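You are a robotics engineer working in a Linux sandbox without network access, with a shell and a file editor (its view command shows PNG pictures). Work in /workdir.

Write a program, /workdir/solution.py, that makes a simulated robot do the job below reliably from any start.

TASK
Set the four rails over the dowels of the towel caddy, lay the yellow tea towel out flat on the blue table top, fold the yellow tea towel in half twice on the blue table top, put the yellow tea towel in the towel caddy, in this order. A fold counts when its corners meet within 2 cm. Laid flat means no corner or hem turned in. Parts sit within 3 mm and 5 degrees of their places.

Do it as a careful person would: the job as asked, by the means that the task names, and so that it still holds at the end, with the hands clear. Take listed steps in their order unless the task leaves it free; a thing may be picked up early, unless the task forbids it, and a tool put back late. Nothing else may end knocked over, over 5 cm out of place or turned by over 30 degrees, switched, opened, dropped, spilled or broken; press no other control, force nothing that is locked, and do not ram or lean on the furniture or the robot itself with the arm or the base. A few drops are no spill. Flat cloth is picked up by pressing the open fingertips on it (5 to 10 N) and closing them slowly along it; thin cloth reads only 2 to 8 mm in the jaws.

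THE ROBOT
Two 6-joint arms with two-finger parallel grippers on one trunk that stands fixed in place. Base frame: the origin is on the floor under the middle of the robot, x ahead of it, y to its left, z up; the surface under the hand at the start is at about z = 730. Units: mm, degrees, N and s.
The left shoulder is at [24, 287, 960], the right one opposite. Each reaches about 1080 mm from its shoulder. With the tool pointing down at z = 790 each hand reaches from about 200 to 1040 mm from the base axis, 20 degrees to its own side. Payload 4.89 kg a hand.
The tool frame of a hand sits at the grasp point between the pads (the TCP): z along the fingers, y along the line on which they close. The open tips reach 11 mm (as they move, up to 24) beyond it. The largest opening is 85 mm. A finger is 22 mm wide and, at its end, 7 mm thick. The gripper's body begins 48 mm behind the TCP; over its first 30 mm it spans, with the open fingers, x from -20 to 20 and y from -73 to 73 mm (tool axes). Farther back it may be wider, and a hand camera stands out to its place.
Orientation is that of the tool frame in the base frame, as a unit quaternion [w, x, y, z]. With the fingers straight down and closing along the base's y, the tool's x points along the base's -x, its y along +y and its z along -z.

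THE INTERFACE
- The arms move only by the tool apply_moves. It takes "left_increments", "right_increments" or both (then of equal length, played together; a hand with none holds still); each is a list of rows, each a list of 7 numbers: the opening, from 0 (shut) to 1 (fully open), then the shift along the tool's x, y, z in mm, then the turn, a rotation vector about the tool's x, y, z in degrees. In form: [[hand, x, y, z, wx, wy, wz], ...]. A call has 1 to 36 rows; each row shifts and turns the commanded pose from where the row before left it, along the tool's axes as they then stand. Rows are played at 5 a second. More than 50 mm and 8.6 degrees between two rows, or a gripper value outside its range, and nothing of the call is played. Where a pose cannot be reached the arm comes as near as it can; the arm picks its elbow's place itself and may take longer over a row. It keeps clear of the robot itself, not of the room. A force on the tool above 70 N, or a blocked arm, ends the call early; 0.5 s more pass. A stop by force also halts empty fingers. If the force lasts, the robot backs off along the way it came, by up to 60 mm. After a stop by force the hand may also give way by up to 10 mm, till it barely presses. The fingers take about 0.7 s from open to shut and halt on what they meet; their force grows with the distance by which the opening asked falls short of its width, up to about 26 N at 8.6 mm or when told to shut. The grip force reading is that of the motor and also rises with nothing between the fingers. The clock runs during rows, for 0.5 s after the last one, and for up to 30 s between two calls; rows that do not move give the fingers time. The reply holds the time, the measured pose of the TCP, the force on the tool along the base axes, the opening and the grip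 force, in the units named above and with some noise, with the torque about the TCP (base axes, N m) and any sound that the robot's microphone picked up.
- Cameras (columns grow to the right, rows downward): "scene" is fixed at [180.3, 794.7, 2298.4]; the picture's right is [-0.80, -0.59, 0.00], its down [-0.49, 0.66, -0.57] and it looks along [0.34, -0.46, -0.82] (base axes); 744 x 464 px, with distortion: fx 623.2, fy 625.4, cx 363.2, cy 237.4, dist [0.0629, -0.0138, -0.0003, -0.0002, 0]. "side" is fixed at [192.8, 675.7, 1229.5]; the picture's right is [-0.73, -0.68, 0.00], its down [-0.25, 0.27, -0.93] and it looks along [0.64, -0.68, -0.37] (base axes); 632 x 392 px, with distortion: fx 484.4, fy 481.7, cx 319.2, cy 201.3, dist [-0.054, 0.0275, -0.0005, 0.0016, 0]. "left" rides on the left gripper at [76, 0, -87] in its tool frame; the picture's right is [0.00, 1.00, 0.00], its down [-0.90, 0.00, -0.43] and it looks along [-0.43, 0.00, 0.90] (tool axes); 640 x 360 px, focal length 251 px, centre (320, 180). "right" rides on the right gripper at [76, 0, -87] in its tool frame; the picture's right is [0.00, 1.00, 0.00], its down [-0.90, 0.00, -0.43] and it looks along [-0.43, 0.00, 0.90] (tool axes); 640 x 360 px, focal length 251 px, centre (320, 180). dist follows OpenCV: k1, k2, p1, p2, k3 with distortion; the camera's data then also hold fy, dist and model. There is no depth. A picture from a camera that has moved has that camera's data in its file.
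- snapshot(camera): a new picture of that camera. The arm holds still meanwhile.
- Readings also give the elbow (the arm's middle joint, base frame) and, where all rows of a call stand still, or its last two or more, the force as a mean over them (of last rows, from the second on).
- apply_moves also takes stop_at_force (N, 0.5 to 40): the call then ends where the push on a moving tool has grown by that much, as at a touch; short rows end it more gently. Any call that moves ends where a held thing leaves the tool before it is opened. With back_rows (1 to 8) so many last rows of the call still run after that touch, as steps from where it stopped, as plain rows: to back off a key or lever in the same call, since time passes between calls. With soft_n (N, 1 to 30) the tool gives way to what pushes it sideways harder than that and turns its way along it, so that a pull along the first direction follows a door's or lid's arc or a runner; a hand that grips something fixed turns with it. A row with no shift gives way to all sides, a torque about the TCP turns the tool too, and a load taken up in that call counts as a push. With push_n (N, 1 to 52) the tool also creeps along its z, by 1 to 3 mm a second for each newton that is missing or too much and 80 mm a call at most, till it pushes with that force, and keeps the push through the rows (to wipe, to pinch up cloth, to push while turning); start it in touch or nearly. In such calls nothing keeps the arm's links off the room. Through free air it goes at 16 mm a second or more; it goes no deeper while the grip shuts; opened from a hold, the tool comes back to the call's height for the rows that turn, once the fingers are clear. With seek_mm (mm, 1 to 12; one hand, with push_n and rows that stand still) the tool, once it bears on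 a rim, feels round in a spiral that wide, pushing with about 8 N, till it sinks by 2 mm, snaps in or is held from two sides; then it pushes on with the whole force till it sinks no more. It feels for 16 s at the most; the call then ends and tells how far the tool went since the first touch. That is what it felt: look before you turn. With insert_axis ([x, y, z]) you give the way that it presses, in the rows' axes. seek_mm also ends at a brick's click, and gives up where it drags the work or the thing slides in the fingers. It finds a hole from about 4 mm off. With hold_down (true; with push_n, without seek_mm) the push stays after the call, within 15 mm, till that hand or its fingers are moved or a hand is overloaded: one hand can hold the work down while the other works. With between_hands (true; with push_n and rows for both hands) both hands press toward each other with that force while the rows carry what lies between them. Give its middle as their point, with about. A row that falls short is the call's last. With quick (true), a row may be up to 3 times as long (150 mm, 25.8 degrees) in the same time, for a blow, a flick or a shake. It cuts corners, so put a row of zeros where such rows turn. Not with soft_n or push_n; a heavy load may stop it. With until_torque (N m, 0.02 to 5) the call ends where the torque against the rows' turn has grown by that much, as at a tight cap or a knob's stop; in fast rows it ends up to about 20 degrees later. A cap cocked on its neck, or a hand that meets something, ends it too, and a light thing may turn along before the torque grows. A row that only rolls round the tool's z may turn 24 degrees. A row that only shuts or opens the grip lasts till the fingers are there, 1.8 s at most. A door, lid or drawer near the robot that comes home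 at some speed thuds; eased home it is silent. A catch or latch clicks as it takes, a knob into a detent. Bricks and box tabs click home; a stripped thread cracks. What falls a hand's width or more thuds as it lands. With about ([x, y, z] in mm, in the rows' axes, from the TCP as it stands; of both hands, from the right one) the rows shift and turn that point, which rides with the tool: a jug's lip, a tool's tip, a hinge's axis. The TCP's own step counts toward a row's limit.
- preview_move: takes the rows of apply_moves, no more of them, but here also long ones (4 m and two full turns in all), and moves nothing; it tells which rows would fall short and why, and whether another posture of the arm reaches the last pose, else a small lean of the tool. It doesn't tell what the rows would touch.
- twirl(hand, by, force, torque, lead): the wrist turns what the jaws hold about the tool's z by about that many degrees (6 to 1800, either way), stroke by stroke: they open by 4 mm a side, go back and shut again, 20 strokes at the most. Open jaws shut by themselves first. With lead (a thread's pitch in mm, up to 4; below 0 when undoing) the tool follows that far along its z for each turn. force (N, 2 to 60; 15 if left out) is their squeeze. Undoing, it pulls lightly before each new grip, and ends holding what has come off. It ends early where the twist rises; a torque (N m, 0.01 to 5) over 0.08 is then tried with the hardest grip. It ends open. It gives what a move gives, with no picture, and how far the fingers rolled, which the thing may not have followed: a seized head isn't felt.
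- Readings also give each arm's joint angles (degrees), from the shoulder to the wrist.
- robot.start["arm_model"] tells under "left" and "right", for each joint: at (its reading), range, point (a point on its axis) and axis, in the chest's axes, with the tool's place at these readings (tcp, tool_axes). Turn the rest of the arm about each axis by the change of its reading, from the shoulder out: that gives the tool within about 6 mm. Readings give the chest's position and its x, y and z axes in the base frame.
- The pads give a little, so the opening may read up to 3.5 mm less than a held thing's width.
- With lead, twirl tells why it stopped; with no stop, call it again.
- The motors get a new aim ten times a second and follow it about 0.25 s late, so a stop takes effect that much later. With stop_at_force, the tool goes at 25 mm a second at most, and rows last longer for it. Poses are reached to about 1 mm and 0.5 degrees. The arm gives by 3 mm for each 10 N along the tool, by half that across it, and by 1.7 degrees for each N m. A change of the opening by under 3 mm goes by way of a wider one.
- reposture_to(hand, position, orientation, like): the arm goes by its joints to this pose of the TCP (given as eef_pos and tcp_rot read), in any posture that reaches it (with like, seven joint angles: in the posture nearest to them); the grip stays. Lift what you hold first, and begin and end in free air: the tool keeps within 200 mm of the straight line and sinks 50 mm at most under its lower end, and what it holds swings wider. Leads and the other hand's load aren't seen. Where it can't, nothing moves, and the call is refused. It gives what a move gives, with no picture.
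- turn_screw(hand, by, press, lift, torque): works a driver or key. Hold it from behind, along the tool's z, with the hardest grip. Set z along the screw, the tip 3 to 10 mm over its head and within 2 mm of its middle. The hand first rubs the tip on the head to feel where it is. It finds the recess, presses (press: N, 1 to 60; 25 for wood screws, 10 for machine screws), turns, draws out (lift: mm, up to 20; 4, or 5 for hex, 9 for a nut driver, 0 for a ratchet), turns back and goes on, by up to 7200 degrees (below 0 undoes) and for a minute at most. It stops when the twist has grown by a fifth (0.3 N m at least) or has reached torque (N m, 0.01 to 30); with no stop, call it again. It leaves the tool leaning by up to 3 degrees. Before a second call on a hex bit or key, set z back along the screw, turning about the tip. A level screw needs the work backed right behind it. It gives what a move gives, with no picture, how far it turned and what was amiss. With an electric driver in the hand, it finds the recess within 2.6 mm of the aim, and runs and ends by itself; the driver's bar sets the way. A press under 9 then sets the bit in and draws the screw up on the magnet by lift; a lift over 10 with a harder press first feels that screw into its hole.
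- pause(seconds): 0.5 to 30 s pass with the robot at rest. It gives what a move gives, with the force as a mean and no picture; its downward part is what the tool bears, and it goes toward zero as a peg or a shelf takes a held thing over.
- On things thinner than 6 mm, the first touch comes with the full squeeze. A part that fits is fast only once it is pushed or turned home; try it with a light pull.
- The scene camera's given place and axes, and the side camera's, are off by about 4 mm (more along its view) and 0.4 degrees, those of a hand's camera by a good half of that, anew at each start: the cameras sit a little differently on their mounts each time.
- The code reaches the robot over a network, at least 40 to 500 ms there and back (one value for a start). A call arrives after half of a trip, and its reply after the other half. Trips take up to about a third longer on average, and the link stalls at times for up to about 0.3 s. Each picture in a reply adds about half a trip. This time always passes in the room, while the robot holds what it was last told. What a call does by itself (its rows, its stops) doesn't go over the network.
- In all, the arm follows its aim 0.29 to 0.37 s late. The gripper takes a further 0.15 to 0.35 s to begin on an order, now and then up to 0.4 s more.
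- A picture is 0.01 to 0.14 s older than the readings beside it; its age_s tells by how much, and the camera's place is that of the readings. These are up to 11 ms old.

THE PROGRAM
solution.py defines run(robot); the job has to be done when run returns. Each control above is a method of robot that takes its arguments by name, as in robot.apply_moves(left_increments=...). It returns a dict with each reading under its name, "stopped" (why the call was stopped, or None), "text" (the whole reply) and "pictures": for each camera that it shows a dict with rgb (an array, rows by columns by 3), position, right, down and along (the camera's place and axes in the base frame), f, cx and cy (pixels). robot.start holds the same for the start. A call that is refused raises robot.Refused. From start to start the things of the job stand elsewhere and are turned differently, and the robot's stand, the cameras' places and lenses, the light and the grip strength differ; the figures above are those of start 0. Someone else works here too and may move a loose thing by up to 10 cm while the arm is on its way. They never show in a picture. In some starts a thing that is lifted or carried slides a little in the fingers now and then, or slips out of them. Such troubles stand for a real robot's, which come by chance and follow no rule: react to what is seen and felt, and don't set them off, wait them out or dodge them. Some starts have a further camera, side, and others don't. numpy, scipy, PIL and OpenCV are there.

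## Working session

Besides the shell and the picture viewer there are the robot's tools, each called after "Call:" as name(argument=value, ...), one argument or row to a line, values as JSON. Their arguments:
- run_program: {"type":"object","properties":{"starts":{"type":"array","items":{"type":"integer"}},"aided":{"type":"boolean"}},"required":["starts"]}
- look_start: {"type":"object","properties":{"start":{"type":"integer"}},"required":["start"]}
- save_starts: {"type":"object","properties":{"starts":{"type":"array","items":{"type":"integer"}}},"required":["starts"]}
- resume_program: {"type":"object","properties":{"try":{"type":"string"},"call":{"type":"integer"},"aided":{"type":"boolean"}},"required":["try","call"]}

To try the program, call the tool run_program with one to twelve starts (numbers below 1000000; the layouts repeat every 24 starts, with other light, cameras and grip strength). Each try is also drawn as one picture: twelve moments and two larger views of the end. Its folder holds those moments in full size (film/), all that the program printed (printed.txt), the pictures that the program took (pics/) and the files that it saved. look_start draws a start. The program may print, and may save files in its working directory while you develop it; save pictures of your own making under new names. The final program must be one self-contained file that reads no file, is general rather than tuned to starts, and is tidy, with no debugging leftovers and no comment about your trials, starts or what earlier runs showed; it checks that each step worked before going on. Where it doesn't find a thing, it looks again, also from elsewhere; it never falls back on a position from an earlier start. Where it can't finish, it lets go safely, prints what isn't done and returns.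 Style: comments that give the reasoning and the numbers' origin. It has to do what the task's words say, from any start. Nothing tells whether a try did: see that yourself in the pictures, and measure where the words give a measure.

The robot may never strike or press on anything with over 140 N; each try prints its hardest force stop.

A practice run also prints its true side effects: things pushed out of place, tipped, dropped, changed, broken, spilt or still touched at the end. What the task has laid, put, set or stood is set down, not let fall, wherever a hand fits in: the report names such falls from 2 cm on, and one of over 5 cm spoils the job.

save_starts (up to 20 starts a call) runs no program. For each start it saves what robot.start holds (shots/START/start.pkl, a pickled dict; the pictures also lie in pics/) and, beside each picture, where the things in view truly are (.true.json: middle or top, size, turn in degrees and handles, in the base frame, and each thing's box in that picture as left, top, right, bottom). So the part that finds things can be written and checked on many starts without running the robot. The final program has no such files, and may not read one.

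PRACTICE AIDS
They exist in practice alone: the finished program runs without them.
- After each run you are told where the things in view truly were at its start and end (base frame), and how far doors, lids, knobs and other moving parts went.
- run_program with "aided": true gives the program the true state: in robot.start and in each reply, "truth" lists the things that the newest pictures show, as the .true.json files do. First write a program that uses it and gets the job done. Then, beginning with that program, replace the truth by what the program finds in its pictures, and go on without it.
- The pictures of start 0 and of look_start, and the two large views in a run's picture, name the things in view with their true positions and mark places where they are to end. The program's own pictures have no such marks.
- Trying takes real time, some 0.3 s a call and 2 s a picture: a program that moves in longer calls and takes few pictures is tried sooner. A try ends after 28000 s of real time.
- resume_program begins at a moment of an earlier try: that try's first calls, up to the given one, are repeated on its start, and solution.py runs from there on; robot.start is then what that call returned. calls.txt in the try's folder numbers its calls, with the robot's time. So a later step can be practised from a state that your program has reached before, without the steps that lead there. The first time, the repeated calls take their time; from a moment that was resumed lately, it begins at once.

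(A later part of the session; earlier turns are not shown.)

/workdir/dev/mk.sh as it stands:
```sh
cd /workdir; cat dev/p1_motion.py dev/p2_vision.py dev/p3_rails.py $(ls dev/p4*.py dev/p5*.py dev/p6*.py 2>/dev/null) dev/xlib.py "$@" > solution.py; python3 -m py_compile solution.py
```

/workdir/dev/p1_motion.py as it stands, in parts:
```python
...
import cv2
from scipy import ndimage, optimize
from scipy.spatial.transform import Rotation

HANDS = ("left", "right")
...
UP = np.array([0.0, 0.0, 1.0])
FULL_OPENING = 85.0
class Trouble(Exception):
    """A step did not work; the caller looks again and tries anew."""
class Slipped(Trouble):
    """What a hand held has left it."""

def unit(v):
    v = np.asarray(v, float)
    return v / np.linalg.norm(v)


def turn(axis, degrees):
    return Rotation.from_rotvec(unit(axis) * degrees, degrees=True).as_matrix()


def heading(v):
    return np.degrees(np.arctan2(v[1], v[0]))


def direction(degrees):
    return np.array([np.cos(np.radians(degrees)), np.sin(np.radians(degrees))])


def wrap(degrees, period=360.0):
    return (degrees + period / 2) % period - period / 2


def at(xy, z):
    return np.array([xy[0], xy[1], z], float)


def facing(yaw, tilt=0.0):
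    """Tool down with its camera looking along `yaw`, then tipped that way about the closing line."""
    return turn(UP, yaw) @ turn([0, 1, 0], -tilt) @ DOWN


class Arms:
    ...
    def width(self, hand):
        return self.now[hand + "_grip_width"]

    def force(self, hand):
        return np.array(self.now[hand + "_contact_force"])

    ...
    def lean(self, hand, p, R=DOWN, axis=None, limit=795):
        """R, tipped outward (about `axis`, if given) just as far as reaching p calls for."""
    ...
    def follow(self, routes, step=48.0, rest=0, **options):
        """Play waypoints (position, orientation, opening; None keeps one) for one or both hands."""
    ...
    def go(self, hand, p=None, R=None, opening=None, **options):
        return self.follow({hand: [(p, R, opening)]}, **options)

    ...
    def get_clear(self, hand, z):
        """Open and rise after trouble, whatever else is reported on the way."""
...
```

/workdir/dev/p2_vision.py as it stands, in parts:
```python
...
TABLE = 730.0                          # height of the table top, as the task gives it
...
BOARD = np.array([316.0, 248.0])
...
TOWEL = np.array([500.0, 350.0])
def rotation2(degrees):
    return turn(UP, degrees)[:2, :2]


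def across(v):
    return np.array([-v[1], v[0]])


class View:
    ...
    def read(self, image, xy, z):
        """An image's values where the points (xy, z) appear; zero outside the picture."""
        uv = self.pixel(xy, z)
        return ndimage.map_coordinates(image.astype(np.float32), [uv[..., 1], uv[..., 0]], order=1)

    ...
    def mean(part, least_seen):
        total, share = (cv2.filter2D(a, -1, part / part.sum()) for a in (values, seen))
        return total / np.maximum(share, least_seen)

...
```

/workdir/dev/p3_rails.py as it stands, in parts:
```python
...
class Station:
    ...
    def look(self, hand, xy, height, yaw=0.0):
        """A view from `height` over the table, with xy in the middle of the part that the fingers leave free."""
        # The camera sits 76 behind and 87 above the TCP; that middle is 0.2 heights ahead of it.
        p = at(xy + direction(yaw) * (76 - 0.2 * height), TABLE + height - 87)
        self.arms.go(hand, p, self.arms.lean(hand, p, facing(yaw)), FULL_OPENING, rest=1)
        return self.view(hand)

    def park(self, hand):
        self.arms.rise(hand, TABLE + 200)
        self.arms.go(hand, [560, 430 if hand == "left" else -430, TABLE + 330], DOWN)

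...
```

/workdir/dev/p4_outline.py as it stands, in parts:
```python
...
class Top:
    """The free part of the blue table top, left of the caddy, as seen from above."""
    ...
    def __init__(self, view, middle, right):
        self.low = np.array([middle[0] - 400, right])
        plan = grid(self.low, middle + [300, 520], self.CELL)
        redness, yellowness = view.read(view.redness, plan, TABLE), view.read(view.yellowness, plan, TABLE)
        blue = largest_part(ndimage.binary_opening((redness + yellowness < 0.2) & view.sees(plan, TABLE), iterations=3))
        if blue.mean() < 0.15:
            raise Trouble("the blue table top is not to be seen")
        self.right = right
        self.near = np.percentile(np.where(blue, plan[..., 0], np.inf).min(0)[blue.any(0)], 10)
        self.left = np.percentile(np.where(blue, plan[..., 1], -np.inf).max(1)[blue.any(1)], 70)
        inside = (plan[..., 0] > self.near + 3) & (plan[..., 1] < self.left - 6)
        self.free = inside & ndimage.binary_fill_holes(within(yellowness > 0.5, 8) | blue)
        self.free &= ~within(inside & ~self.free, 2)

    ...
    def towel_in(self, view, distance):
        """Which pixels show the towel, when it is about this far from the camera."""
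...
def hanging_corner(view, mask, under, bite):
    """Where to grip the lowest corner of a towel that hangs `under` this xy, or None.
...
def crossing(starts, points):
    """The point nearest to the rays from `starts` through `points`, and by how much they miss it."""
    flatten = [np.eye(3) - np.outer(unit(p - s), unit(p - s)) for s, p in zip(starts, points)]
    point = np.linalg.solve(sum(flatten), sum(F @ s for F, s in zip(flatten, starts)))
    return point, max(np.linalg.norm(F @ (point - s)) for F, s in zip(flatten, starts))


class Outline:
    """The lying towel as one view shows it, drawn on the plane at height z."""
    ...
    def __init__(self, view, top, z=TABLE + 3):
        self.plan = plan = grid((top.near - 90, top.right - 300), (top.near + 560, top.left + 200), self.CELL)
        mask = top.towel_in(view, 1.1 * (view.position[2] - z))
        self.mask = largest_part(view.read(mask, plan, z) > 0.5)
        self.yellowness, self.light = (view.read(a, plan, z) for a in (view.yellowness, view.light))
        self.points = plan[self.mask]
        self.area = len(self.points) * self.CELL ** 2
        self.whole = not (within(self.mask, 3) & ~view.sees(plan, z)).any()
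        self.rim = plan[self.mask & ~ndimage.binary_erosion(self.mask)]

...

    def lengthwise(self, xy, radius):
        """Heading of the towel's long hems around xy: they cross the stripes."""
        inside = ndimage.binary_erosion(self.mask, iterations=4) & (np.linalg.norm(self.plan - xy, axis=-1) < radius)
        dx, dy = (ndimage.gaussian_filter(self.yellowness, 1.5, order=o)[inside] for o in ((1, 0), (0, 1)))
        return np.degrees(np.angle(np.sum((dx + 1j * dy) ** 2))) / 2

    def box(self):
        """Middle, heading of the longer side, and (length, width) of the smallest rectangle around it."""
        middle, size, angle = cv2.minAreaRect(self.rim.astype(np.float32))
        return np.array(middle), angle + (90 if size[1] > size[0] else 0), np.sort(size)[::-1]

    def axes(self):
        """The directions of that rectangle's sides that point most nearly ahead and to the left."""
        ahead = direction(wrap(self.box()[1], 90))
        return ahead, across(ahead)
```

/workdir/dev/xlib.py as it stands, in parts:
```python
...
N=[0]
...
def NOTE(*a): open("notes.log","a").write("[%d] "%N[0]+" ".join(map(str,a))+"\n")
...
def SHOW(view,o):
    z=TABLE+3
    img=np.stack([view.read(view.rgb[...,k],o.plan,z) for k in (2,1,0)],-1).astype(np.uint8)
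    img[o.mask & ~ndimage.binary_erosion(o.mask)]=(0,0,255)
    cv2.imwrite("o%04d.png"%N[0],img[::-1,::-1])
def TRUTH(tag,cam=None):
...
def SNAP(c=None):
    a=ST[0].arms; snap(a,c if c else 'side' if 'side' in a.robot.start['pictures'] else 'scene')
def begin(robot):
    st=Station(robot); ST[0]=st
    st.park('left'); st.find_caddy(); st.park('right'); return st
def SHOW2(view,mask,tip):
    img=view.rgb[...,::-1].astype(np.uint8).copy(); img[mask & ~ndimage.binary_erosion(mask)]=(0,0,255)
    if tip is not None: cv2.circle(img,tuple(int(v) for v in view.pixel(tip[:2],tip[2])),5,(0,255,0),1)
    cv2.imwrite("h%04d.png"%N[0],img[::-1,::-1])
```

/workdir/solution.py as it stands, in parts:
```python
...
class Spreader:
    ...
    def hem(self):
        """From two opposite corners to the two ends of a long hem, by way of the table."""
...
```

```bash
cd /workdir; mkdir -p dev/old; cp dev/p4_outline.py dev/p5_towel.py dev/p6_fold.py dev/xlib.py dev/old/
python3 - <<'P'
import re
s=open('dev/p1_motion.py').read()
s=s.replace("from scipy import ndimage, optimize\n","from scipy import ndimage, optimize, spatial\n")
s=s.replace('''def unit(v):''','''class Missed(Trouble):
    """A grip did not take, and nothing has been lifted."""


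def unit(v):''',1)
open('dev/p1_motion.py','w').write(s)
s=open('dev/p4_outline.py').read()
s=s.replace("middle + [300, 520]","middle + [340, 520]")
a=s.index("    def lengthwise"); b=s.index("    def box")
s=s[:a]+s[b:]
s=s.replace("        self.yellowness, self.light = (view.read(a, plan, z) for a in (view.yellowness, view.light))\n","")
s+='''
    def side(self, outward):
        """The two ends, left first, of the side that faces the robot (-1) or away from it (1)."""
        ahead, left = self.axes()
        return np.array([self.corner(s * left + 1.5 * outward * ahead).tip for s in (1, -1)])

    def stray(self, *points):
        """How far the line through these points strays from the rim."""
        line = np.vstack([np.linspace(a, b, 60) for a, b in zip(points, points[1:])])
        return spatial.cKDTree(self.rim).query(line)[0].max()

    def slack(self):
        """How far the rectangle around the towel stands off from it; a turned-in corner or hem shows here."""
        corners = cv2.boxPoints(cv2.minAreaRect(self.rim.astype(np.float32)))
        return self.stray(*corners, corners[0])
'''
open('dev/p4_outline.py','w').write(s)
P
cat > dev/p5_towel.py <<'P'


# ---------------------------------------------------------------- handling the towel

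TIPS = 24.0                            # the shut fingertips end this far beyond the TCP
BITE = 22.0                            # a hanging corner is gripped this far in from its tip
INSET = 18.0                           # a hem is gripped this far from its ends: half a finger, and a margin
LAYER = 1.1                            # what each layer of cloth adds to the opening that the shut jaws read
THINNEST = 0.85                        # shut on nothing, the jaws read less than this
SIDE = {"left": 1, "right": -1}


def pitched(hand, degrees, splay=18.0):
    """Closing along x with the fingers swung forward and the wrist outward.

    Both cameras are on the left of their hands; on the right, the right one would meet the caddy.
    """
    return turn([0, 1, 0], -degrees) @ facing(-90, SIDE[hand] * splay)


class Cloth:
    """Looking at the towel, gripping it and drawing it along. Places are those of the fingertips."""

    def __init__(self, station):
        self.station, self.arms = station, station.arms
        self.measure_top()

    def measure_top(self):
        caddy = self.station.caddy
        right = caddy[1] + np.abs(rotation2(caddy[2])[1]) @ BOARD / 2
        middle = np.array([caddy[0], right + 320])
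        self.top = Top(self.station.look("left", middle, 600), middle, right)
        self.near, self.right, self.left = self.top.near, self.top.right, self.top.left
        # The towel is spread 40 mm from the caddy: room for a finger, and still in the right hand's reach.
        self.lane = min(self.right + 40 + TOWEL[0] / 2, (self.right + self.left) / 2)
        NOTE("top", round(self.near), round(self.right), round(self.left))

    def outline(self, view):
        o = Outline(view, self.top)
        SHOW(view, o)
        return o

    def survey(self):
        """The whole towel, seen by the left hand."""
        middle = np.array([self.near + 190, self.lane])
        for offset, height, yaw in (((0, 0), 600, 0), ((0, -120), 560, -90), ((0, 120), 600, -90), ((0, -280), 600, 0)):
            outline = self.outline(self.station.look("left", middle + offset, height, yaw))
            if outline.area > 0.06 * TOWEL.prod() and outline.whole:
                REP(outline)
                return outline
        raise Trouble("the towel is not to be seen")

    def reach(self, hand, xy, height, R, axis=None):
        """The waypoint that puts the fingertips `height` over the table at xy, leaning R if it must."""
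        tips = at(xy, TABLE + height)
        R = self.arms.lean(hand, tips - TIPS * R[:, 2], R, axis)
        return tips - TIPS * R[:, 2], R

    def tips(self, hand):
        p, R = self.arms.aim[hand]
        return p + TIPS * R[:, 2] - TABLE * UP

    def span(self):
        return np.linalg.norm(self.tips("left") - self.tips("right"))

    def holds(self, hand, layers=1):
        return self.arms.opening[hand] == 0 and self.arms.width(hand) > THINNEST + (layers - 1) * 0.9 * LAYER

    def carry(self, step=30, **routes):
        """Move what the hands hold through waypoints (xy, height, orientation)."""
        self.arms.follow({h: [self.reach(h, *w) for w in route] for h, route in routes.items()}, step=step)
        if not all(self.holds(h) for h in routes):
            raise Slipped("the towel is not in the fingers")

    def abreast(self, y, span, R, *way, step=25):
        """Carry with the hands side by side through (distance behind the table's edge, height)."""
        self.carry(**{h: [((self.near + x, y + SIDE[h] * span / 2), z, R[h]) for x, z in way] for h in HANDS}, step=step)

    def iron(self, y, span, R, hang, end, height=16):
        """Lay down what hangs between the hands by drawing it up over the table's edge.

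        Set down from above, a hem may be tucked under; the edge strokes it out instead.
        """
        self.abreast(y, span, R, (-28, hang + 15), (-28, hang - 85), (0.37 * hang, 0.5 * hang), (end, height), step=20)

    def stretch(self, span):
        """Part the hands until the cloth between them is taut; tells how far apart they got."""
        arms = self.arms
        shift = unit(self.tips("left") - self.tips("right")) * (span - self.span()) / 2
        arms.follow({h: [(arms.aim[h][0] + SIDE[h] * shift,)] for h in HANDS}, step=5, stop_at_force=2.5)
        NOTE("stretch", span, self.span().round(), arms.force("left"), arms.force("right"), [arms.width(h) for h in HANDS])
        if not all(self.holds(h) for h in HANDS):
            raise Slipped("the towel has been pulled out of the fingers")
        return self.span()

    def pinch(self, hand, xy, yaw, opening=50.0):
        """Press the open fingertips on the cloth and shut them slowly along it."""
        arms = self.arms
        # Both fingers must touch, so the hand may lean about the closing line only.
        p, R = self.reach(hand, xy, 0, facing(yaw), axis=facing(yaw)[:, 1])
        arms.follow({hand: [(at(p, np.clip(arms.aim[hand][0][2], p[2] + 70, p[2] + 140)), R, opening), (p + 70 * UP,)]})
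        arms.go(hand, p - 20 * UP, step=6, stop_at_force=4)
        down = [float(v) for v in R.T @ -UP]
        arms.follow({hand: [(None, None, opening * k / 3) for k in (3, 2, 1, 0)]}, push_n=7, insert_axis=down)
        arms.go(hand, arms.aim[hand][0] + 12 * UP, R)
        NOTE("pinch", hand, np.round(xy), round(yaw), arms.width(hand))
        if not self.holds(hand):
            raise Missed("the pinch took no cloth")

    def let_go(self, *hands, away=(0, 0), opening=24.0):
        """Open, and leave sideways first, so that a hem that stands between the fingers is stroked down."""
        arms = self.arms
        arms.follow({h: [(None, None, opening)] + [self.reach(h, self.tips(h)[:2] + away, self.tips(h)[2] + up, arms.aim[h][1]) for up in (3, 110)]
                     for h in hands}, step=24)

    def draw(self, opening=0.0, **paths):
        """Press the fingertips lightly on the cloth and draw it along a path of (xy, yaw)."""
        arms = self.arms

        def route(hand, steps, height):
            return [self.reach(hand, xy, height, facing(yaw)) for xy, yaw in paths[hand][steps]]

        arms.follow({h: [(*route(h, np.s_[:1], 100)[0], opening)] + route(h, np.s_[:1], 30) for h in paths})
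        for h in paths:
            arms.follow({h: route(h, np.s_[:1], -25)}, step=6, stop_at_force=3)
        arms.follow({h: route(h, np.s_[1:], self.tips(h)[2]) for h in paths}, step=14, push_n=4)
        arms.follow({h: route(h, np.s_[-1:], 90) for h in paths})

    def draw_side(self, ends, inset, x):
        """Press `inset` from the side with these ends and draw it square to the table, to x; returns the ends' new y."""
        middle, half = ends.mean(0), np.linalg.norm(ends[0] - ends[1]) / 2
        yaw = heading(ends[0] - ends[1]) - 90
        start = middle + inset * direction(yaw)
        if half > 150:
            y = self.lane
            self.draw(**{h: [(start + SIDE[h] * (half - 60) * direction(yaw + 90), -90), ((x + inset, y + SIDE[h] * (half - 60)), -90)]
                         for h in HANDS})
        else:
            y = max(middle[1], self.right + half + 50)
            self.draw(opening=FULL_OPENING, left=[(start, yaw), ((x + inset, y), 0)])
        return {h: y + SIDE[h] * half for h in HANDS}

    def take_near_side(self, outline, layers, overhang=22):
        """Draw the near side out over the table's edge and grip it there, one finger above and one below.

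        Unlike a pinch from above this takes every layer and leaves no pleat. Returns the grips' middle and span.
        """
        arms = self.arms
        ends = self.draw_side(outline.side(-1), 60, self.near - overhang)
        TRUTH("edge", "left")

        def lower_tip(hand, back, height, opening):
            R = pitched(hand, 50)
            upward = R[:, 1] * np.sign(R[2, 1])
            beyond = TIPS - 13 * (opening / FULL_OPENING) ** 2
            return at((self.near - back, ends[hand] - SIDE[hand] * INSET), TABLE + height) - beyond * R[:, 2] + opening / 2 * upward, R, opening

        def move(*way, **options):
            arms.follow({h: [lower_tip(h, *w) for w in way] for h in HANDS}, **options)

        # The overhang droops, so the lower finger comes up under it close to the edge.
        move((45, 90, 74), (45, -44, 74), (12, -44, 74))
        move((4, -42, 74), (4, -14, 74), (7, 7, 74), step=8)
        SNAP("left")
        move(*[(7, 7, opening) for opening in range(60, -1, -10)], rest=3)
        NOTE("overhang", layers, [arms.width(h) for h in HANDS], [arms.force(h) for h in HANDS])
        if not all(self.holds(h, layers) for h in HANDS):
            move((7, 7, 30), (60, 7, 30), (60, 90, 30))
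            self.draw_side(np.array([(self.near - overhang, ends[h]) for h in HANDS]), 60, self.near + 15)
            raise Missed("the fingers did not get all of the near side")
        return (ends["left"] + ends["right"]) / 2, ends["left"] - ends["right"] - 2 * INSET

    def lift_near_side(self, y, span, *way):
        """Go on from that grip through (distance behind the edge, height, pitch), the fingers turning down."""
        self.carry(**{h: [((self.near + x, y + SIDE[h] * span / 2), z, pitched(h, pitch)) for x, z, pitch in ((0, 30, 50), *way)]
                      for h in HANDS}, step=25)

    def recover(self, keep="right"):
        """After trouble: bring the towel over the table, and leave it in one hand at most, which is returned."""
        arms = self.arms
        shut = [h for h in HANDS if arms.opening[h] == 0]
        lifted = any(self.tips(h)[2] > 45 or self.tips(h)[0] < self.near + 10 for h in shut)
        if lifted:
            for h in set(HANDS) - set(shut):
                self.back_off(h)
            with contextlib.suppress(Trouble):
                y = np.clip(np.mean([self.tips(h)[1] for h in shut]), self.lane - 100, self.lane)
                self.carry(**{h: [(self.tips(h)[:2], self.tips(h)[2] + 40, arms.aim[h][1]),
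                                  ((self.near + 180, y + SIDE[h] * 130 * (len(shut) - 1)), 330, arms.aim[h][1])] for h in shut})
        holder = next((h for h in (keep, *HANDS) if lifted and self.holds(h)), None)
        for h in HANDS:
            if h != holder:
                self.back_off(h)
        return holder

    def back_off(self, hand):
        """Open, draw the fingers back out of the cloth and park."""
        arms = self.arms
        with contextlib.suppress(Trouble):
            p, R = arms.aim[hand]
            arms.follow({hand: [(None, None, max(arms.opening[hand], 40)), (p - 60 * R[:, 2] + 10 * UP,)]})
        arms.get_clear(hand, TABLE + 200)
        with contextlib.suppress(Trouble):
            self.station.park(hand)


class Spreader:
    """Lays the towel out flat.

    The lowest point of a hanging towel is a corner, and the lowest under a corner is the opposite one.
    Laid down by those two, it shows the other two as tips, which gives the ends of a long hem.
    """

    def __init__(self, cloth):
        self.cloth, self.arms, self.station = cloth, cloth.arms, cloth.station
        self.R = {}                            # how each hand is turned while it holds the towel
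        self.sides = itertools.cycle((0, 70, -70, 140))      # a heap is tried from another side each time

    def run(self, holder=None):
        """Look, take the step that the towel's state calls for, and look again; returns the flat towel's outline."""
        cloth = self.cloth
        passes = draws = 0
        for attempt in range(24):
            try:
                outline = None if holder else cloth.survey()
                if holder or not self.lies_spread(outline):
                    passes = draws = 0
                    self.lay_by_corners(holder or self.pinch_heap(outline))
                elif outline.rim[:, 0].min() < cloth.near + 2 and draws < 2:
                    draws += 1
                    cloth.draw_side(outline.side(1), -85, cloth.near + 12 + TOWEL[1] + 35 * (draws - 1))
                elif self.lies_flat(outline):
                    return outline
                elif passes < 3 and self.near_hem_open(outline):
                    passes, draws = passes + 1, 0
                    self.lay_by_near_hem(outline)
                else:
                    passes = draws = 0
                    self.lay_by_corners(self.pinch_heap(outline))
                holder = None
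                self.station.park("right")
            except Trouble as trouble:
                print("spreading:", str(trouble)[:90], N[0]); NOTE("TROUBLE", str(trouble)[:110])
                holder = cloth.recover(keep=HANDS[attempt % 2])
        raise Trouble("the towel does not come to lie flat")

    @staticmethod
    def lies_spread(outline):
        return outline.area > 0.6 * TOWEL.prod() and abs(wrap(outline.box()[1] - 90, 180)) < 25

    @staticmethod
    def lies_flat(outline):
        # The smallest turned-in corner cuts some 20 mm off the rectangle's; blur takes about 5.
        return (np.abs(outline.box()[2] - TOWEL) < 12).all() and outline.slack() < 13

    @staticmethod
    def near_hem_open(outline):
        ends = outline.side(-1)
        return 380 < np.linalg.norm(ends[0] - ends[1]) < 510 and outline.stray(*ends) < 30

    def pinch_heap(self, outline):
        """Pinch the towel a little inside its rim, where it is in the left hand's easy reach."""
        cloth = self.cloth
        depth = ndimage.distance_transform_edt(outline.mask)[outline.mask] * outline.CELL
        points, middle = outline.points, outline.points.mean(0)
        easy = np.array([cloth.near + 135, cloth.lane - 40])
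        aim = middle + 120 * direction(heading(easy - middle) + next(self.sides))
        cost = np.linalg.norm(points - aim, axis=1) + 5 * np.abs(depth - 28)
        cost += 10 * np.linalg.norm(points - np.clip(points, (cloth.near + 40, cloth.right + 50), (cloth.near + 330, cloth.left - 40)), axis=1)
        spot = points[np.argmin(cost)]
        cloth.pinch("left", spot, wrap(heading(middle - spot) + 90, 180), opening=45)
        return "left"

    def eye(self, hand, under, yaw):
        """Look at what hangs `under` this xy from 300 mm away and 30 degrees above, so that the blue top lies behind it."""
        R = facing(yaw, 52)
        camera = at(under - 300 * direction(yaw), TABLE + 240)
        self.arms.go(hand, camera - R @ [76, 0, -87], R, FULL_OPENING, rest=2)
        view = self.station.view(hand)
        mask = self.cloth.top.towel_in(view, 340)
        point = hanging_corner(view, mask, under, BITE)
        SHOW2(view, mask, point)
        return view.position, point

    def hang(self, holder, under, height, step=20):
        self.cloth.carry(**{holder: [(under, height, self.R[holder])]}, step=step)

    def find_lowest(self, holder, taker, under, yaw):
        """Bring the lowest corner close over the table and find it in two views; None if they disagree."""
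        for _ in range(5):
            first, seen = self.eye(taker, under, yaw - 18)
            if seen is not None and abs(seen[2] - TABLE - 85) < 30:
                break
            height = self.cloth.tips(holder)[2] - (110 if seen is None else seen[2] - TABLE - 85)
            if not 200 < height < 700:
                raise Trouble("the hanging towel is not to be seen")
            self.hang(holder, under, height)
        second, again = self.eye(taker, under, yaw + 18)
        if seen is None or again is None:
            return None
        point, miss = crossing((first, second), (seen, again))
        NOTE("tip", point.round(), "miss", round(miss, 1), "length", round(self.cloth.tips(holder)[2] + TABLE - point[2]))
        return point if miss < 6 and np.linalg.norm(point[:2] - under) < 130 and point[2] > TABLE + 30 else None

    def take_lowest(self, holder, taker):
        """Hang the towel from one hand and grip its lowest corner with the other; returns the drop between them."""
        cloth, arms = self.cloth, self.arms
        under = np.array([cloth.near + 145, cloth.right + (190 if holder == "left" else 140)])
        start = cloth.tips(holder)
        cloth.carry(**{holder: [(start[:2], max(start[2], 300), self.R[holder]), (under, 630, self.R[holder])]}, step=40)
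        for swing in (0, 25, -22, 10):
            yaw = (40 if taker == "right" else -10) + swing
            point = self.find_lowest(holder, taker, under, yaw)
            if point is None:
                continue
            # The camera hangs some 55 mm under the taking hand, and the right one comes over the caddy's rails.
            lift = max(TABLE + (110 if taker == "right" else 75) - point[2], 0)
            if lift > 3:
                self.hang(holder, under, cloth.tips(holder)[2] + lift, step=10)
            R = self.R[taker] = facing(yaw, 65)
            grip = point + lift * UP + 2 * R[:, 2]
            arms.follow({taker: [(grip - 130 * R[:, 2], R), (grip - 60 * R[:, 2],)]})
            arms.go(taker, grip, step=12)
            arms.go(taker, opening=0)
            NOTE("took", taker, arms.width(taker))
            if cloth.holds(taker) and not cloth.holds(taker, layers=6):
                return cloth.tips(holder)[2] + TABLE - grip[2]
            arms.follow({taker: [(None, None, FULL_OPENING), (grip - 130 * R[:, 2],)]})
        raise Trouble("the hanging corner could not be gripped")

    def take_diagonal(self, holder):
        """From any hold to two opposite corners in the hands; returns how far apart these are."""
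        cloth, arms = self.cloth, self.arms
        self.R[holder] = arms.aim[holder][1]
        for handed in range(4):
            taker = HANDS[holder == "left"]
            drop = self.take_lowest(holder, taker)
            # The diagonal is 610 mm, less two bites; a long hem would end under 480.
            if handed and drop > 440:
                cloth.abreast(cloth.lane - 30, drop - 70, self.R, (180, 350), step=30)
                if cloth.stretch(600) > 490:
                    return cloth.span()
            cloth.abreast(cloth.lane - 30, max(0.6 * drop, 220), self.R, (180, 300), step=30)
            p, R = arms.aim[holder]
            arms.follow({holder: [(None, None, 60), (p - 60 * R[:, 2],), (p - 120 * R[:, 2] + 60 * UP,)]})
            holder = taker
        raise Trouble("two opposite corners were not found")

    def take_long_hem(self, holder):
        """From two opposite corners to the two ends of a long hem; returns how far apart these are."""
        cloth = self.cloth
        span = self.take_diagonal(holder) - 15
        TRUTH("diagonal", "scene")
        self.R = {"left": facing(-50, 15), "right": facing(60, 15)}
        y = cloth.right + 25 + span / 2
        cloth.iron(y, span, self.R, 270, 305, height=55)
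        cloth.abreast(y, span - 10, self.R, (305, 50))
        cloth.let_go("left", away=(0, 30), opening=40)
        flaps = cloth.outline(self.station.look("left", np.array([cloth.near + 170, y + 40]), 560))
        held = cloth.tips("right")[:2]
        corner = flaps.corner(direction(125))
        apart = np.linalg.norm(corner.tip - held)
        NOTE("flap", corner.tip.round(), round(apart), round(heading(corner.inward))); TRUTH("flaps")
        if corner.tip[0] > cloth.near + 200 or not 340 < apart < 500:
            raise Trouble("the other end of the long hem does not lie open")
        cloth.pinch("left", corner.tip + 32 * corner.inward, wrap(heading(corner.inward), 180) - 90)
        self.R["left"] = facing(-90, 20)
        cloth.abreast(cloth.lane - 30, 300, self.R, (200, 200))
        cloth.abreast(cloth.lane, 370, self.R, (180, 420))
        span = cloth.stretch(500)
        TRUTH("hem", "scene")
        if not 380 < span < 490:
            raise Trouble("the hands do not hold the two ends of a long hem")
        return span

    def lay_by_corners(self, holder):
        cloth = self.cloth
        span = self.take_long_hem(holder) - 8
        # The right camera passes over the caddy's rails, so the hands stay up.
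        cloth.iron(cloth.lane, span, self.R, TOWEL[1] - BITE, 290, height=40)
        cloth.let_go(*HANDS, away=(25, 0), opening=40)

    def lay_by_near_hem(self, outline):
        """Turn the towel over by its near hem: what was turned in at the far one hangs free and falls open."""
        cloth = self.cloth
        y, span = cloth.take_near_side(outline, layers=1)
        cloth.lift_near_side(y, span, (-28, 130, 35), (-28, 260, 10), (-28, 370, 0))
        TRUTH("hung", "scene")
        # It is let go with 50 mm still over the edge: farther in, the right hand runs out of reach.
        cloth.iron(cloth.lane, span, {h: pitched(h, 0) for h in HANDS}, TOWEL[1] - 10, 290, height=14)
        cloth.let_go(*HANDS, away=(22, 0))
P
cat > dev/p6_fold.py <<'P'


# ---------------------------------------------------------------- folding and putting away

STRIP = TOWEL / [1, 2]
PACKET = TOWEL / 2


class Folder:
    """Folds the flat towel, long hem to long hem and then end to end, and lays it in the caddy."""

    def __init__(self, cloth):
        self.cloth, self.arms, self.station = cloth, cloth.arms, cloth.station

    def run(self, outline):
        for step, size in ((self.first_fold, TOWEL), (self.swing_strip, STRIP), (self.second_fold, STRIP),
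                           (self.swing_packet, PACKET), (self.stow, PACKET)):
            for _ in range(3):
                outline = outline or self.cloth.survey()
                NOTE("STEP", step.__name__)
                self.check(outline, size)
                try:
                    step(outline)
                    break
                except Missed as missed:
                    print("folding:", missed); NOTE("MISSED", missed)
                    self.cloth.recover()
                finally:
                    outline = None
            else:
                raise Trouble("the towel cannot be gripped")
            self.station.park("right")

    @staticmethod
    def check(outline, size):
        excess = outline.box()[2] - size
        if excess.max() > 25 or excess.min() < -35:
            raise Trouble("the towel's corners do not meet")

    def first_fold(self, flat):
        """Hung from the middles of its short hems, the towel falls into two equal halves."""
        cloth = self.cloth
        far, near = flat.side(1), flat.side(-1)
        middles = (far + near) / 2
        left = unit(middles[0] - middles[1])
        grip = {h: m - 14 * SIDE[h] * left for h, m in zip(HANDS, middles)}
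        for h in HANDS:
            cloth.pinch(h, grip[h], heading(-left), opening=52)
        span, (x, y) = np.linalg.norm(grip["left"] - grip["right"]) - 4, middles.mean(0)
        R = {h: pitched(h, 0, splay=0) for h in HANDS}
        cloth.abreast(y, span, R, (x - cloth.near, 40), (x - cloth.near, 185))
        cloth.iron(cloth.lane, span, R, STRIP[1], STRIP[1] + 12)
        cloth.let_go(*HANDS, away=(30, 0), opening=20)

    def swing_strip(self, strip):
        """Turn the strip by a quarter, so that one end can be taken at the table's edge."""
        cloth = self.cloth
        middle, angle, _ = strip.box()
        angle %= 180
        goal = np.array([cloth.near + 275, cloth.right + 185])
        cloth.draw(**{h: [(middle + k * (goal - middle) + arm * direction((1 - k) * angle), -k * angle) for k in np.linspace(0, 1, 7)]
                      for h, arm in (("left", 130), ("right", -190))})

    def second_fold(self, strip):
        """Take the near end and carry it over to the far one."""
        cloth, arms = self.cloth, self.arms
        y, span = cloth.take_near_side(strip, layers=2)
        cloth.lift_near_side(y, span, (-50, 130, 35), (-70, 225, 20), (30, 240, 0))
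        ends = cloth.outline(self.station.view("left")).side(1)
        left = unit(ends[0] - ends[1])
        ahead = -across(left)
        NOTE("far", ends.round().tolist()); TRUTH("arc2")
        R = {h: turn(UP, heading(ahead)) @ pitched(h, 0) for h in HANDS}

        def toward(corner, *way):
            goal = {"left": corner - INSET * left, "right": corner - (INSET + span) * left}
            arms.follow({h: [cloth.reach(h, goal[h] - short * ahead, z, R[h], axis=R[h][:, 1]) for short, z in way] for h in HANDS}, step=20)

        toward(ends[0], (140, 170), (85, 85))
        # The lower half may have been drawn along on the way, so its corner is found once more.
        corner = cloth.outline(self.station.view("left")).corner(ahead + 0.6 * left).tip
        NOTE("far", corner.round()); TRUTH("arc2")
        toward(corner if np.linalg.norm(corner - ends[0]) < 60 else ends[0], (36, 14))
        cloth.let_go(*HANDS, away=18 * ahead)

    def swing_packet(self, packet):
        """Turn the packet's open end to the table's edge: held there, none of its four layers can shift."""
        cloth = self.cloth
        middle, angle, _ = packet.box()
        by = 180 - wrap(angle, 180)
        turning = np.array([cloth.near + 165, cloth.right + 185])
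        cloth.draw(opening=FULL_OPENING, left=[(middle, -90), (turning, -80), (turning, by - 90), (turning - [15, 40], by - 90)])

    def stow(self, packet):
        """Draw the packet into the caddy over its near rail."""
        cloth, caddy = self.cloth, self.station.caddy
        y, span = cloth.take_near_side(packet, layers=4, overhang=28)
        cloth.lift_near_side(y, span, (60, 300, 0))
        along = direction(caddy[2])

        def over_caddy(*way, step):
            cloth.carry(**{h: [(caddy[:2] + x * along + SIDE[h] * span / 2 * across(along), z, turn(UP, caddy[2]) @ pitched(h, 0)) for x, z in way]
                           for h in HANDS}, step=step)

        over_caddy((-140, 300), (-180, 300), (-180, 240), (-110, 205), (20, 105), step=20)
        over_caddy((88, 28), step=12)
        TRUTH("down", "left")
        cloth.let_go(*HANDS, away=10 * along, opening=22)
P
cat >> dev/xlib.py <<'P'
def REP(o):
    m,ang,size=o.box(); e=o.side(-1)
    NOTE('SEEN box',m.round(),round(ang,1),size.round(),'area',round(o.area/TOWEL.prod(),2),'slack',round(o.slack(),1),'xmin',round(o.rim[:,0].min()),'hem',round(np.linalg.norm(e[0]-e[1])),round(o.stray(*e)))
    TRUTH('')
P
cat > dev/ex23.py <<'P'
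def main(robot):
    st=begin(robot); c=Cloth(st); sp=Spreader(c)
    old=c.survey
    def survey():
        if N[0]>230: raise SystemExit
        return old()
    c.survey=survey
    try:
        o=sp.run(); NOTE('FLAT',st.arms.now['time'])
        Folder(c).run(o)
    except SystemExit: NOTE('END')
P
sed -i 's/if N\[0\]>230: raise SystemExit/if N[0]>260: raise SystemExit/' dev/ex23.py
sh dev/mk.sh dev/ex23.py; nproc
```

```text
2
```

Call:
run_program(
  starts=[0,1,2,4,11,14],
  aided=true,
)

```text
start 0: the program ran to its end; ended at 704 s after 278 calls; force stops 0; side effects: none; picture: runs/042_start0/film.png
truly, at the start (base frame, mm): caddy rail middle [716.0, -274.0, 750.0], turned -1.0 degrees; caddy rail middle [779.0, -322.0, 750.0], turned -6.0 degrees; caddy rail middle [769.0, -376.0, 750.0], turned -2.0 degrees; caddy rail middle [830.0, -499.0, 750.0], turned -11.0 degrees; yellow tea towel middle [858.0, 268.0, 754.0], its own corners [[905.0, 352.0, 733.0], [953.0, 243.0, 733.0], [889.0, 237.0, 793.0], [831.0, 342.0, 754.0]], 21% lying open; blue table top top [860.0, 10.0, 730.0], turned -90.0 degrees; towel caddy top [785.0, -125.0, 742.0], turned -90.0 degrees; towel caddy middle [785.0, -125.0, 743.0], turned -90.0 degrees
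truly, at the end (base frame, mm): caddy rail middle [716.0, -274.0, 750.0], turned -1.0 degrees; caddy rail middle [779.0, -322.0, 750.0], turned -6.0 degrees; caddy rail middle [769.0, -376.0, 750.0], turned -2.0 degrees; caddy rail middle [830.0, -499.0, 750.0], turned -11.0 degrees; yellow tea towel middle [729.0, 296.0, 729.0], its own corners [[567.0, 53.0, 704.0], [560.0, 478.0, 714.0], [901.0, 477.0, 747.0], [907.0, 58.0, 731.0]], 89% lying open; blue table top top [860.0, 10.0, 730.0], turned -90.0 degrees; towel caddy top [785.0, -125.0, 742.0], turned -90.0 degrees
spreading: the other end of the long hem does not lie open 117
spreading: the other end of the long hem does not lie open 150
spreading: the other end of the long hem does not lie open 187

start 1: the program ran to its end; ended at 660 s after 268 calls; force stops 0; side effects: none; picture: runs/042_start1/film.png
truly, at the start (base frame, mm): caddy rail middle [797.0, -193.0, 750.0], turned 0.0 degrees; caddy rail middle [757.0, -230.0, 750.0], turned -2.0 degrees; caddy rail middle [775.0, -413.0, 750.0], turned -39.0 degrees; caddy rail middle [794.0, -295.0, 750.0], turned -1.0 degrees; yellow tea towel middle [823.0, 409.0, 753.0], its own corners [[873.0, 494.0, 731.0], [917.0, 377.0, 732.0], [849.0, 350.0, 805.0], [769.0, 504.0, 731.0]], 23% lying open; blue table top top [860.0, 110.0, 730.0], turned -90.0 degrees; towel caddy top [785.0, -25.0, 742.0], turned -90.0 degrees; towel caddy middle [785.0, -25.0, 743.0], turned -90.0 degrees
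truly, at the end (base frame, mm): caddy rail middle [797.0, -193.0, 750.0], turned 0.0 degrees; caddy rail middle [757.0, -230.0, 750.0], turned -2.0 degrees; caddy rail middle [775.0, -413.0, 750.0], turned -39.0 degrees; caddy rail middle [794.0, -295.0, 750.0], turned -1.0 degrees; yellow tea towel middle [788.0, 409.0, 731.0], its own corners [[915.0, 649.0, 733.0], [887.0, 155.0, 733.0], [601.0, 172.0, 731.0], [633.0, 662.0, 731.0]], 91% lying open; blue table top top [860.0, 110.0, 730.0], turned -90.0 degrees; towel caddy top [787.0, -25.0, 742.0], turned -90.0 degrees; tea towel middle [350.0, -768.0, 915.0], its own corners [[191.0, -643.0, 913.0], [193.0, -648.0, 915.0], [199.0, -647.0, 916.0], [204.0, -648.0, 918.0]], 26% lying open
spreading: the pinch took no cloth 162

start 2: the program ran to its end; ended at 689 s after 326 calls; force stops 0; side effects: none; picture: runs/042_start2/film.png
truly, at the start (base frame, mm): caddy rail middle [828.0, -200.0, 750.0], turned -1.0 degrees; caddy rail middle [716.0, -438.0, 750.0], turned 167.0 degrees; caddy rail middle [762.0, -257.0, 750.0], turned -10.0 degrees; caddy rail middle [782.0, -336.0, 750.0], turned 168.0 degrees; yellow tea towel middle [746.0, 408.0, 753.0], its own corners [[792.0, 498.0, 731.0], [849.0, 373.0, 732.0], [791.0, 370.0, 792.0], [696.0, 488.0, 734.0]], 22% lying open; blue table top top [860.0, 110.0, 730.0], turned -90.0 degrees; towel caddy top [785.0, -25.0, 742.0], turned -90.0 degrees; towel caddy middle [785.0, -25.0, 743.0], turned -90.0 degrees
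truly, at the end (base frame, mm): caddy rail middle [828.0, -200.0, 750.0], turned -1.0 degrees; caddy rail middle [716.0, -438.0, 750.0], turned 167.0 degrees; caddy rail middle [762.0, -257.0, 750.0], turned -10.0 degrees; caddy rail middle [782.0, -336.0, 750.0], turned 168.0 degrees; yellow tea towel middle [826.0, 434.0, 738.0], its own corners [[829.0, 609.0, 732.0], [857.0, 175.0, 731.0], [814.0, 427.0, 733.0], [602.0, 605.0, 731.0]], 44% lying open; blue table top top [860.0, 110.0, 730.0], turned -90.0 degrees; towel caddy top [785.0, -25.0, 742.0], turned -90.0 degrees; tea towel middle [350.0, -768.0, 915.0], its own corners [[191.0, -643.0, 913.0], [193.0, -648.0, 915.0], [199.0, -647.0, 916.0], [204.0, -648.0, 918.0]], 26% lying open
spreading: the other end of the long hem does not lie open 47
solution.py:240: RuntimeWarning: divide by zero encountered in divide
  return self.position[:2] + d[..., :2] * (z - self.position[2]) / d[..., 2:]
spreading: the other end of the long hem does not lie open 159
spreading: two opposite corners were not found 235
spreading: the towel has been pulled out of the fingers 280

start 4: the program ran to its end; ended at 500 s after 265 calls; force stops 0; side effects: none; picture: runs/042_start4/film.png
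truly, at the start (base frame, mm): caddy rail middle [730.0, -300.0, 750.0], turned -1.0 degrees; caddy rail middle [717.0, -342.0, 750.0], turned -2.0 degrees; caddy rail middle [775.0, -382.0, 750.0], turned 0.0 degrees; caddy rail middle [799.0, -450.0, 750.0], turned 9.0 degrees; yellow tea towel middle [811.0, 307.0, 754.0], its own corners [[887.0, 383.0, 731.0], [885.0, 245.0, 731.0], [824.0, 245.0, 803.0], [783.0, 405.0, 731.0]], 22% lying open; blue table top top [860.0, 10.0, 730.0], turned -90.0 degrees; towel caddy top [785.0, -125.0, 742.0], turned -90.0 degrees; towel caddy middle [785.0, -125.0, 743.0], turned -90.0 degrees
truly, at the end (base frame, mm): caddy rail middle [730.0, -300.0, 750.0], turned -1.0 degrees; caddy rail middle [717.0, -342.0, 750.0], turned -2.0 degrees; caddy rail middle [775.0, -382.0, 750.0], turned 0.0 degrees; caddy rail middle [799.0, -450.0, 750.0], turned 9.0 degrees; yellow tea towel middle [816.0, 332.0, 736.0], its own corners [[865.0, 47.0, 731.0], [837.0, 495.0, 732.0], [599.0, 533.0, 731.0], [797.0, 338.0, 733.0]], 46% lying open; blue table top top [860.0, 10.0, 730.0], turned -90.0 degrees; towel caddy top [785.0, -125.0, 742.0], turned -90.0 degrees
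spreading: the other end of the long hem does not lie open 68
spreading: the other end of the long hem does not lie open 112
spreading: the other end of the long hem does not lie open 173
spreading: the other end of the long hem does not lie open 210

start 11: the program ran to its end; ended at 1345 s after 583 calls; force stops 0; side effects: none; picture: runs/042_start11/film.png
truly, at the start (base frame, mm): caddy rail middle [723.0, -421.0, 750.0], turned -7.0 degrees; caddy rail middle [873.0, -634.0, 750.0], turned 171.0 degrees; caddy rail middle [803.0, -486.0, 750.0], turned -1.0 degrees; caddy rail middle [881.0, -564.0, 750.0], turned 8.0 degrees; yellow tea towel middle [815.0, 99.0, 753.0], its own corners [[890.0, 170.0, 731.0], [897.0, 36.0, 732.0], [846.0, 59.0, 768.0], [785.0, 203.0, 731.0]], 25% lying open; blue table top top [860.0, -90.0, 730.0], turned -90.0 degrees; towel caddy top [785.0, -225.0, 742.0], turned -90.0 degrees; tea towel middle [350.0, -968.0, 915.0], its own corners [[192.0, -843.0, 913.0], [193.0, -848.0, 915.0], [200.0, -847.0, 916.0], [205.0, -847.0, 918.0]], 26% lying open
truly, at the end (base frame, mm): caddy rail middle [723.0, -421.0, 750.0], turned -7.0 degrees; caddy rail middle [873.0, -634.0, 750.0], turned 171.0 degrees; caddy rail middle [803.0, -486.0, 750.0], turned -1.0 degrees; caddy rail middle [881.0, -564.0, 750.0], turned 8.0 degrees; yellow tea towel middle [817.0, 246.0, 736.0], its own corners [[897.0, -35.0, 764.0], [843.0, 385.0, 732.0], [603.0, 464.0, 732.0], [811.0, 242.0, 733.0]], 47% lying open; blue table top top [860.0, -90.0, 730.0], turned -90.0 degrees; towel caddy top [785.0, -225.0, 742.0], turned -90.0 degrees; towel caddy middle [785.0, -225.0, 743.0], turned -90.0 degrees
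spreading: the other end of the long hem does not lie open 115
spreading: the other end of the long hem does not lie open 276
spreading: the other end of the long hem does not lie open 313
spreading: the other end of the long hem does not lie open 356
spreading: the other end of the long hem does not lie open 397
spreading: the other end of the long hem does not lie open 489
spreading: the other end of the long hem does not lie open 529

start 14: the program ran to its end; ended at 614 s after 267 calls; force stops 0; side effects: none; picture: runs/042_start14/film.png
truly, at the start (base frame, mm): caddy rail middle [783.0, -230.0, 750.0], turned -3.0 degrees; caddy rail middle [821.0, -294.0, 750.0], turned 0.0 degrees; caddy rail middle [733.0, -340.0, 750.0], turned 2.0 degrees; caddy rail middle [899.0, -432.0, 750.0], turned 0.0 degrees; yellow tea towel middle [842.0, 313.0, 755.0], its own corners [[890.0, 410.0, 731.0], [937.0, 268.0, 734.0], [863.0, 299.0, 782.0], [744.0, 413.0, 731.0]], 22% lying open; blue table top top [860.0, 60.0, 730.0], turned -90.0 degrees; towel caddy top [785.0, -75.0, 742.0], turned -90.0 degrees; towel caddy middle [785.0, -75.0, 743.0], turned -90.0 degrees
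truly, at the end (base frame, mm): caddy rail middle [783.0, -230.0, 750.0], turned -3.0 degrees; caddy rail middle [821.0, -294.0, 750.0], turned 0.0 degrees; caddy rail middle [733.0, -340.0, 750.0], turned 2.0 degrees; caddy rail middle [899.0, -432.0, 750.0], turned 0.0 degrees; yellow tea towel middle [764.0, 334.0, 731.0], its own corners [[592.0, 83.0, 731.0], [589.0, 575.0, 731.0], [944.0, 580.0, 731.0], [945.0, 97.0, 738.0]], 99% lying open; blue table top top [860.0, 60.0, 730.0], turned -90.0 degrees; towel caddy top [785.0, -75.0, 742.0], turned -90.0 degrees
spreading: the other end of the long hem does not lie open 179
```

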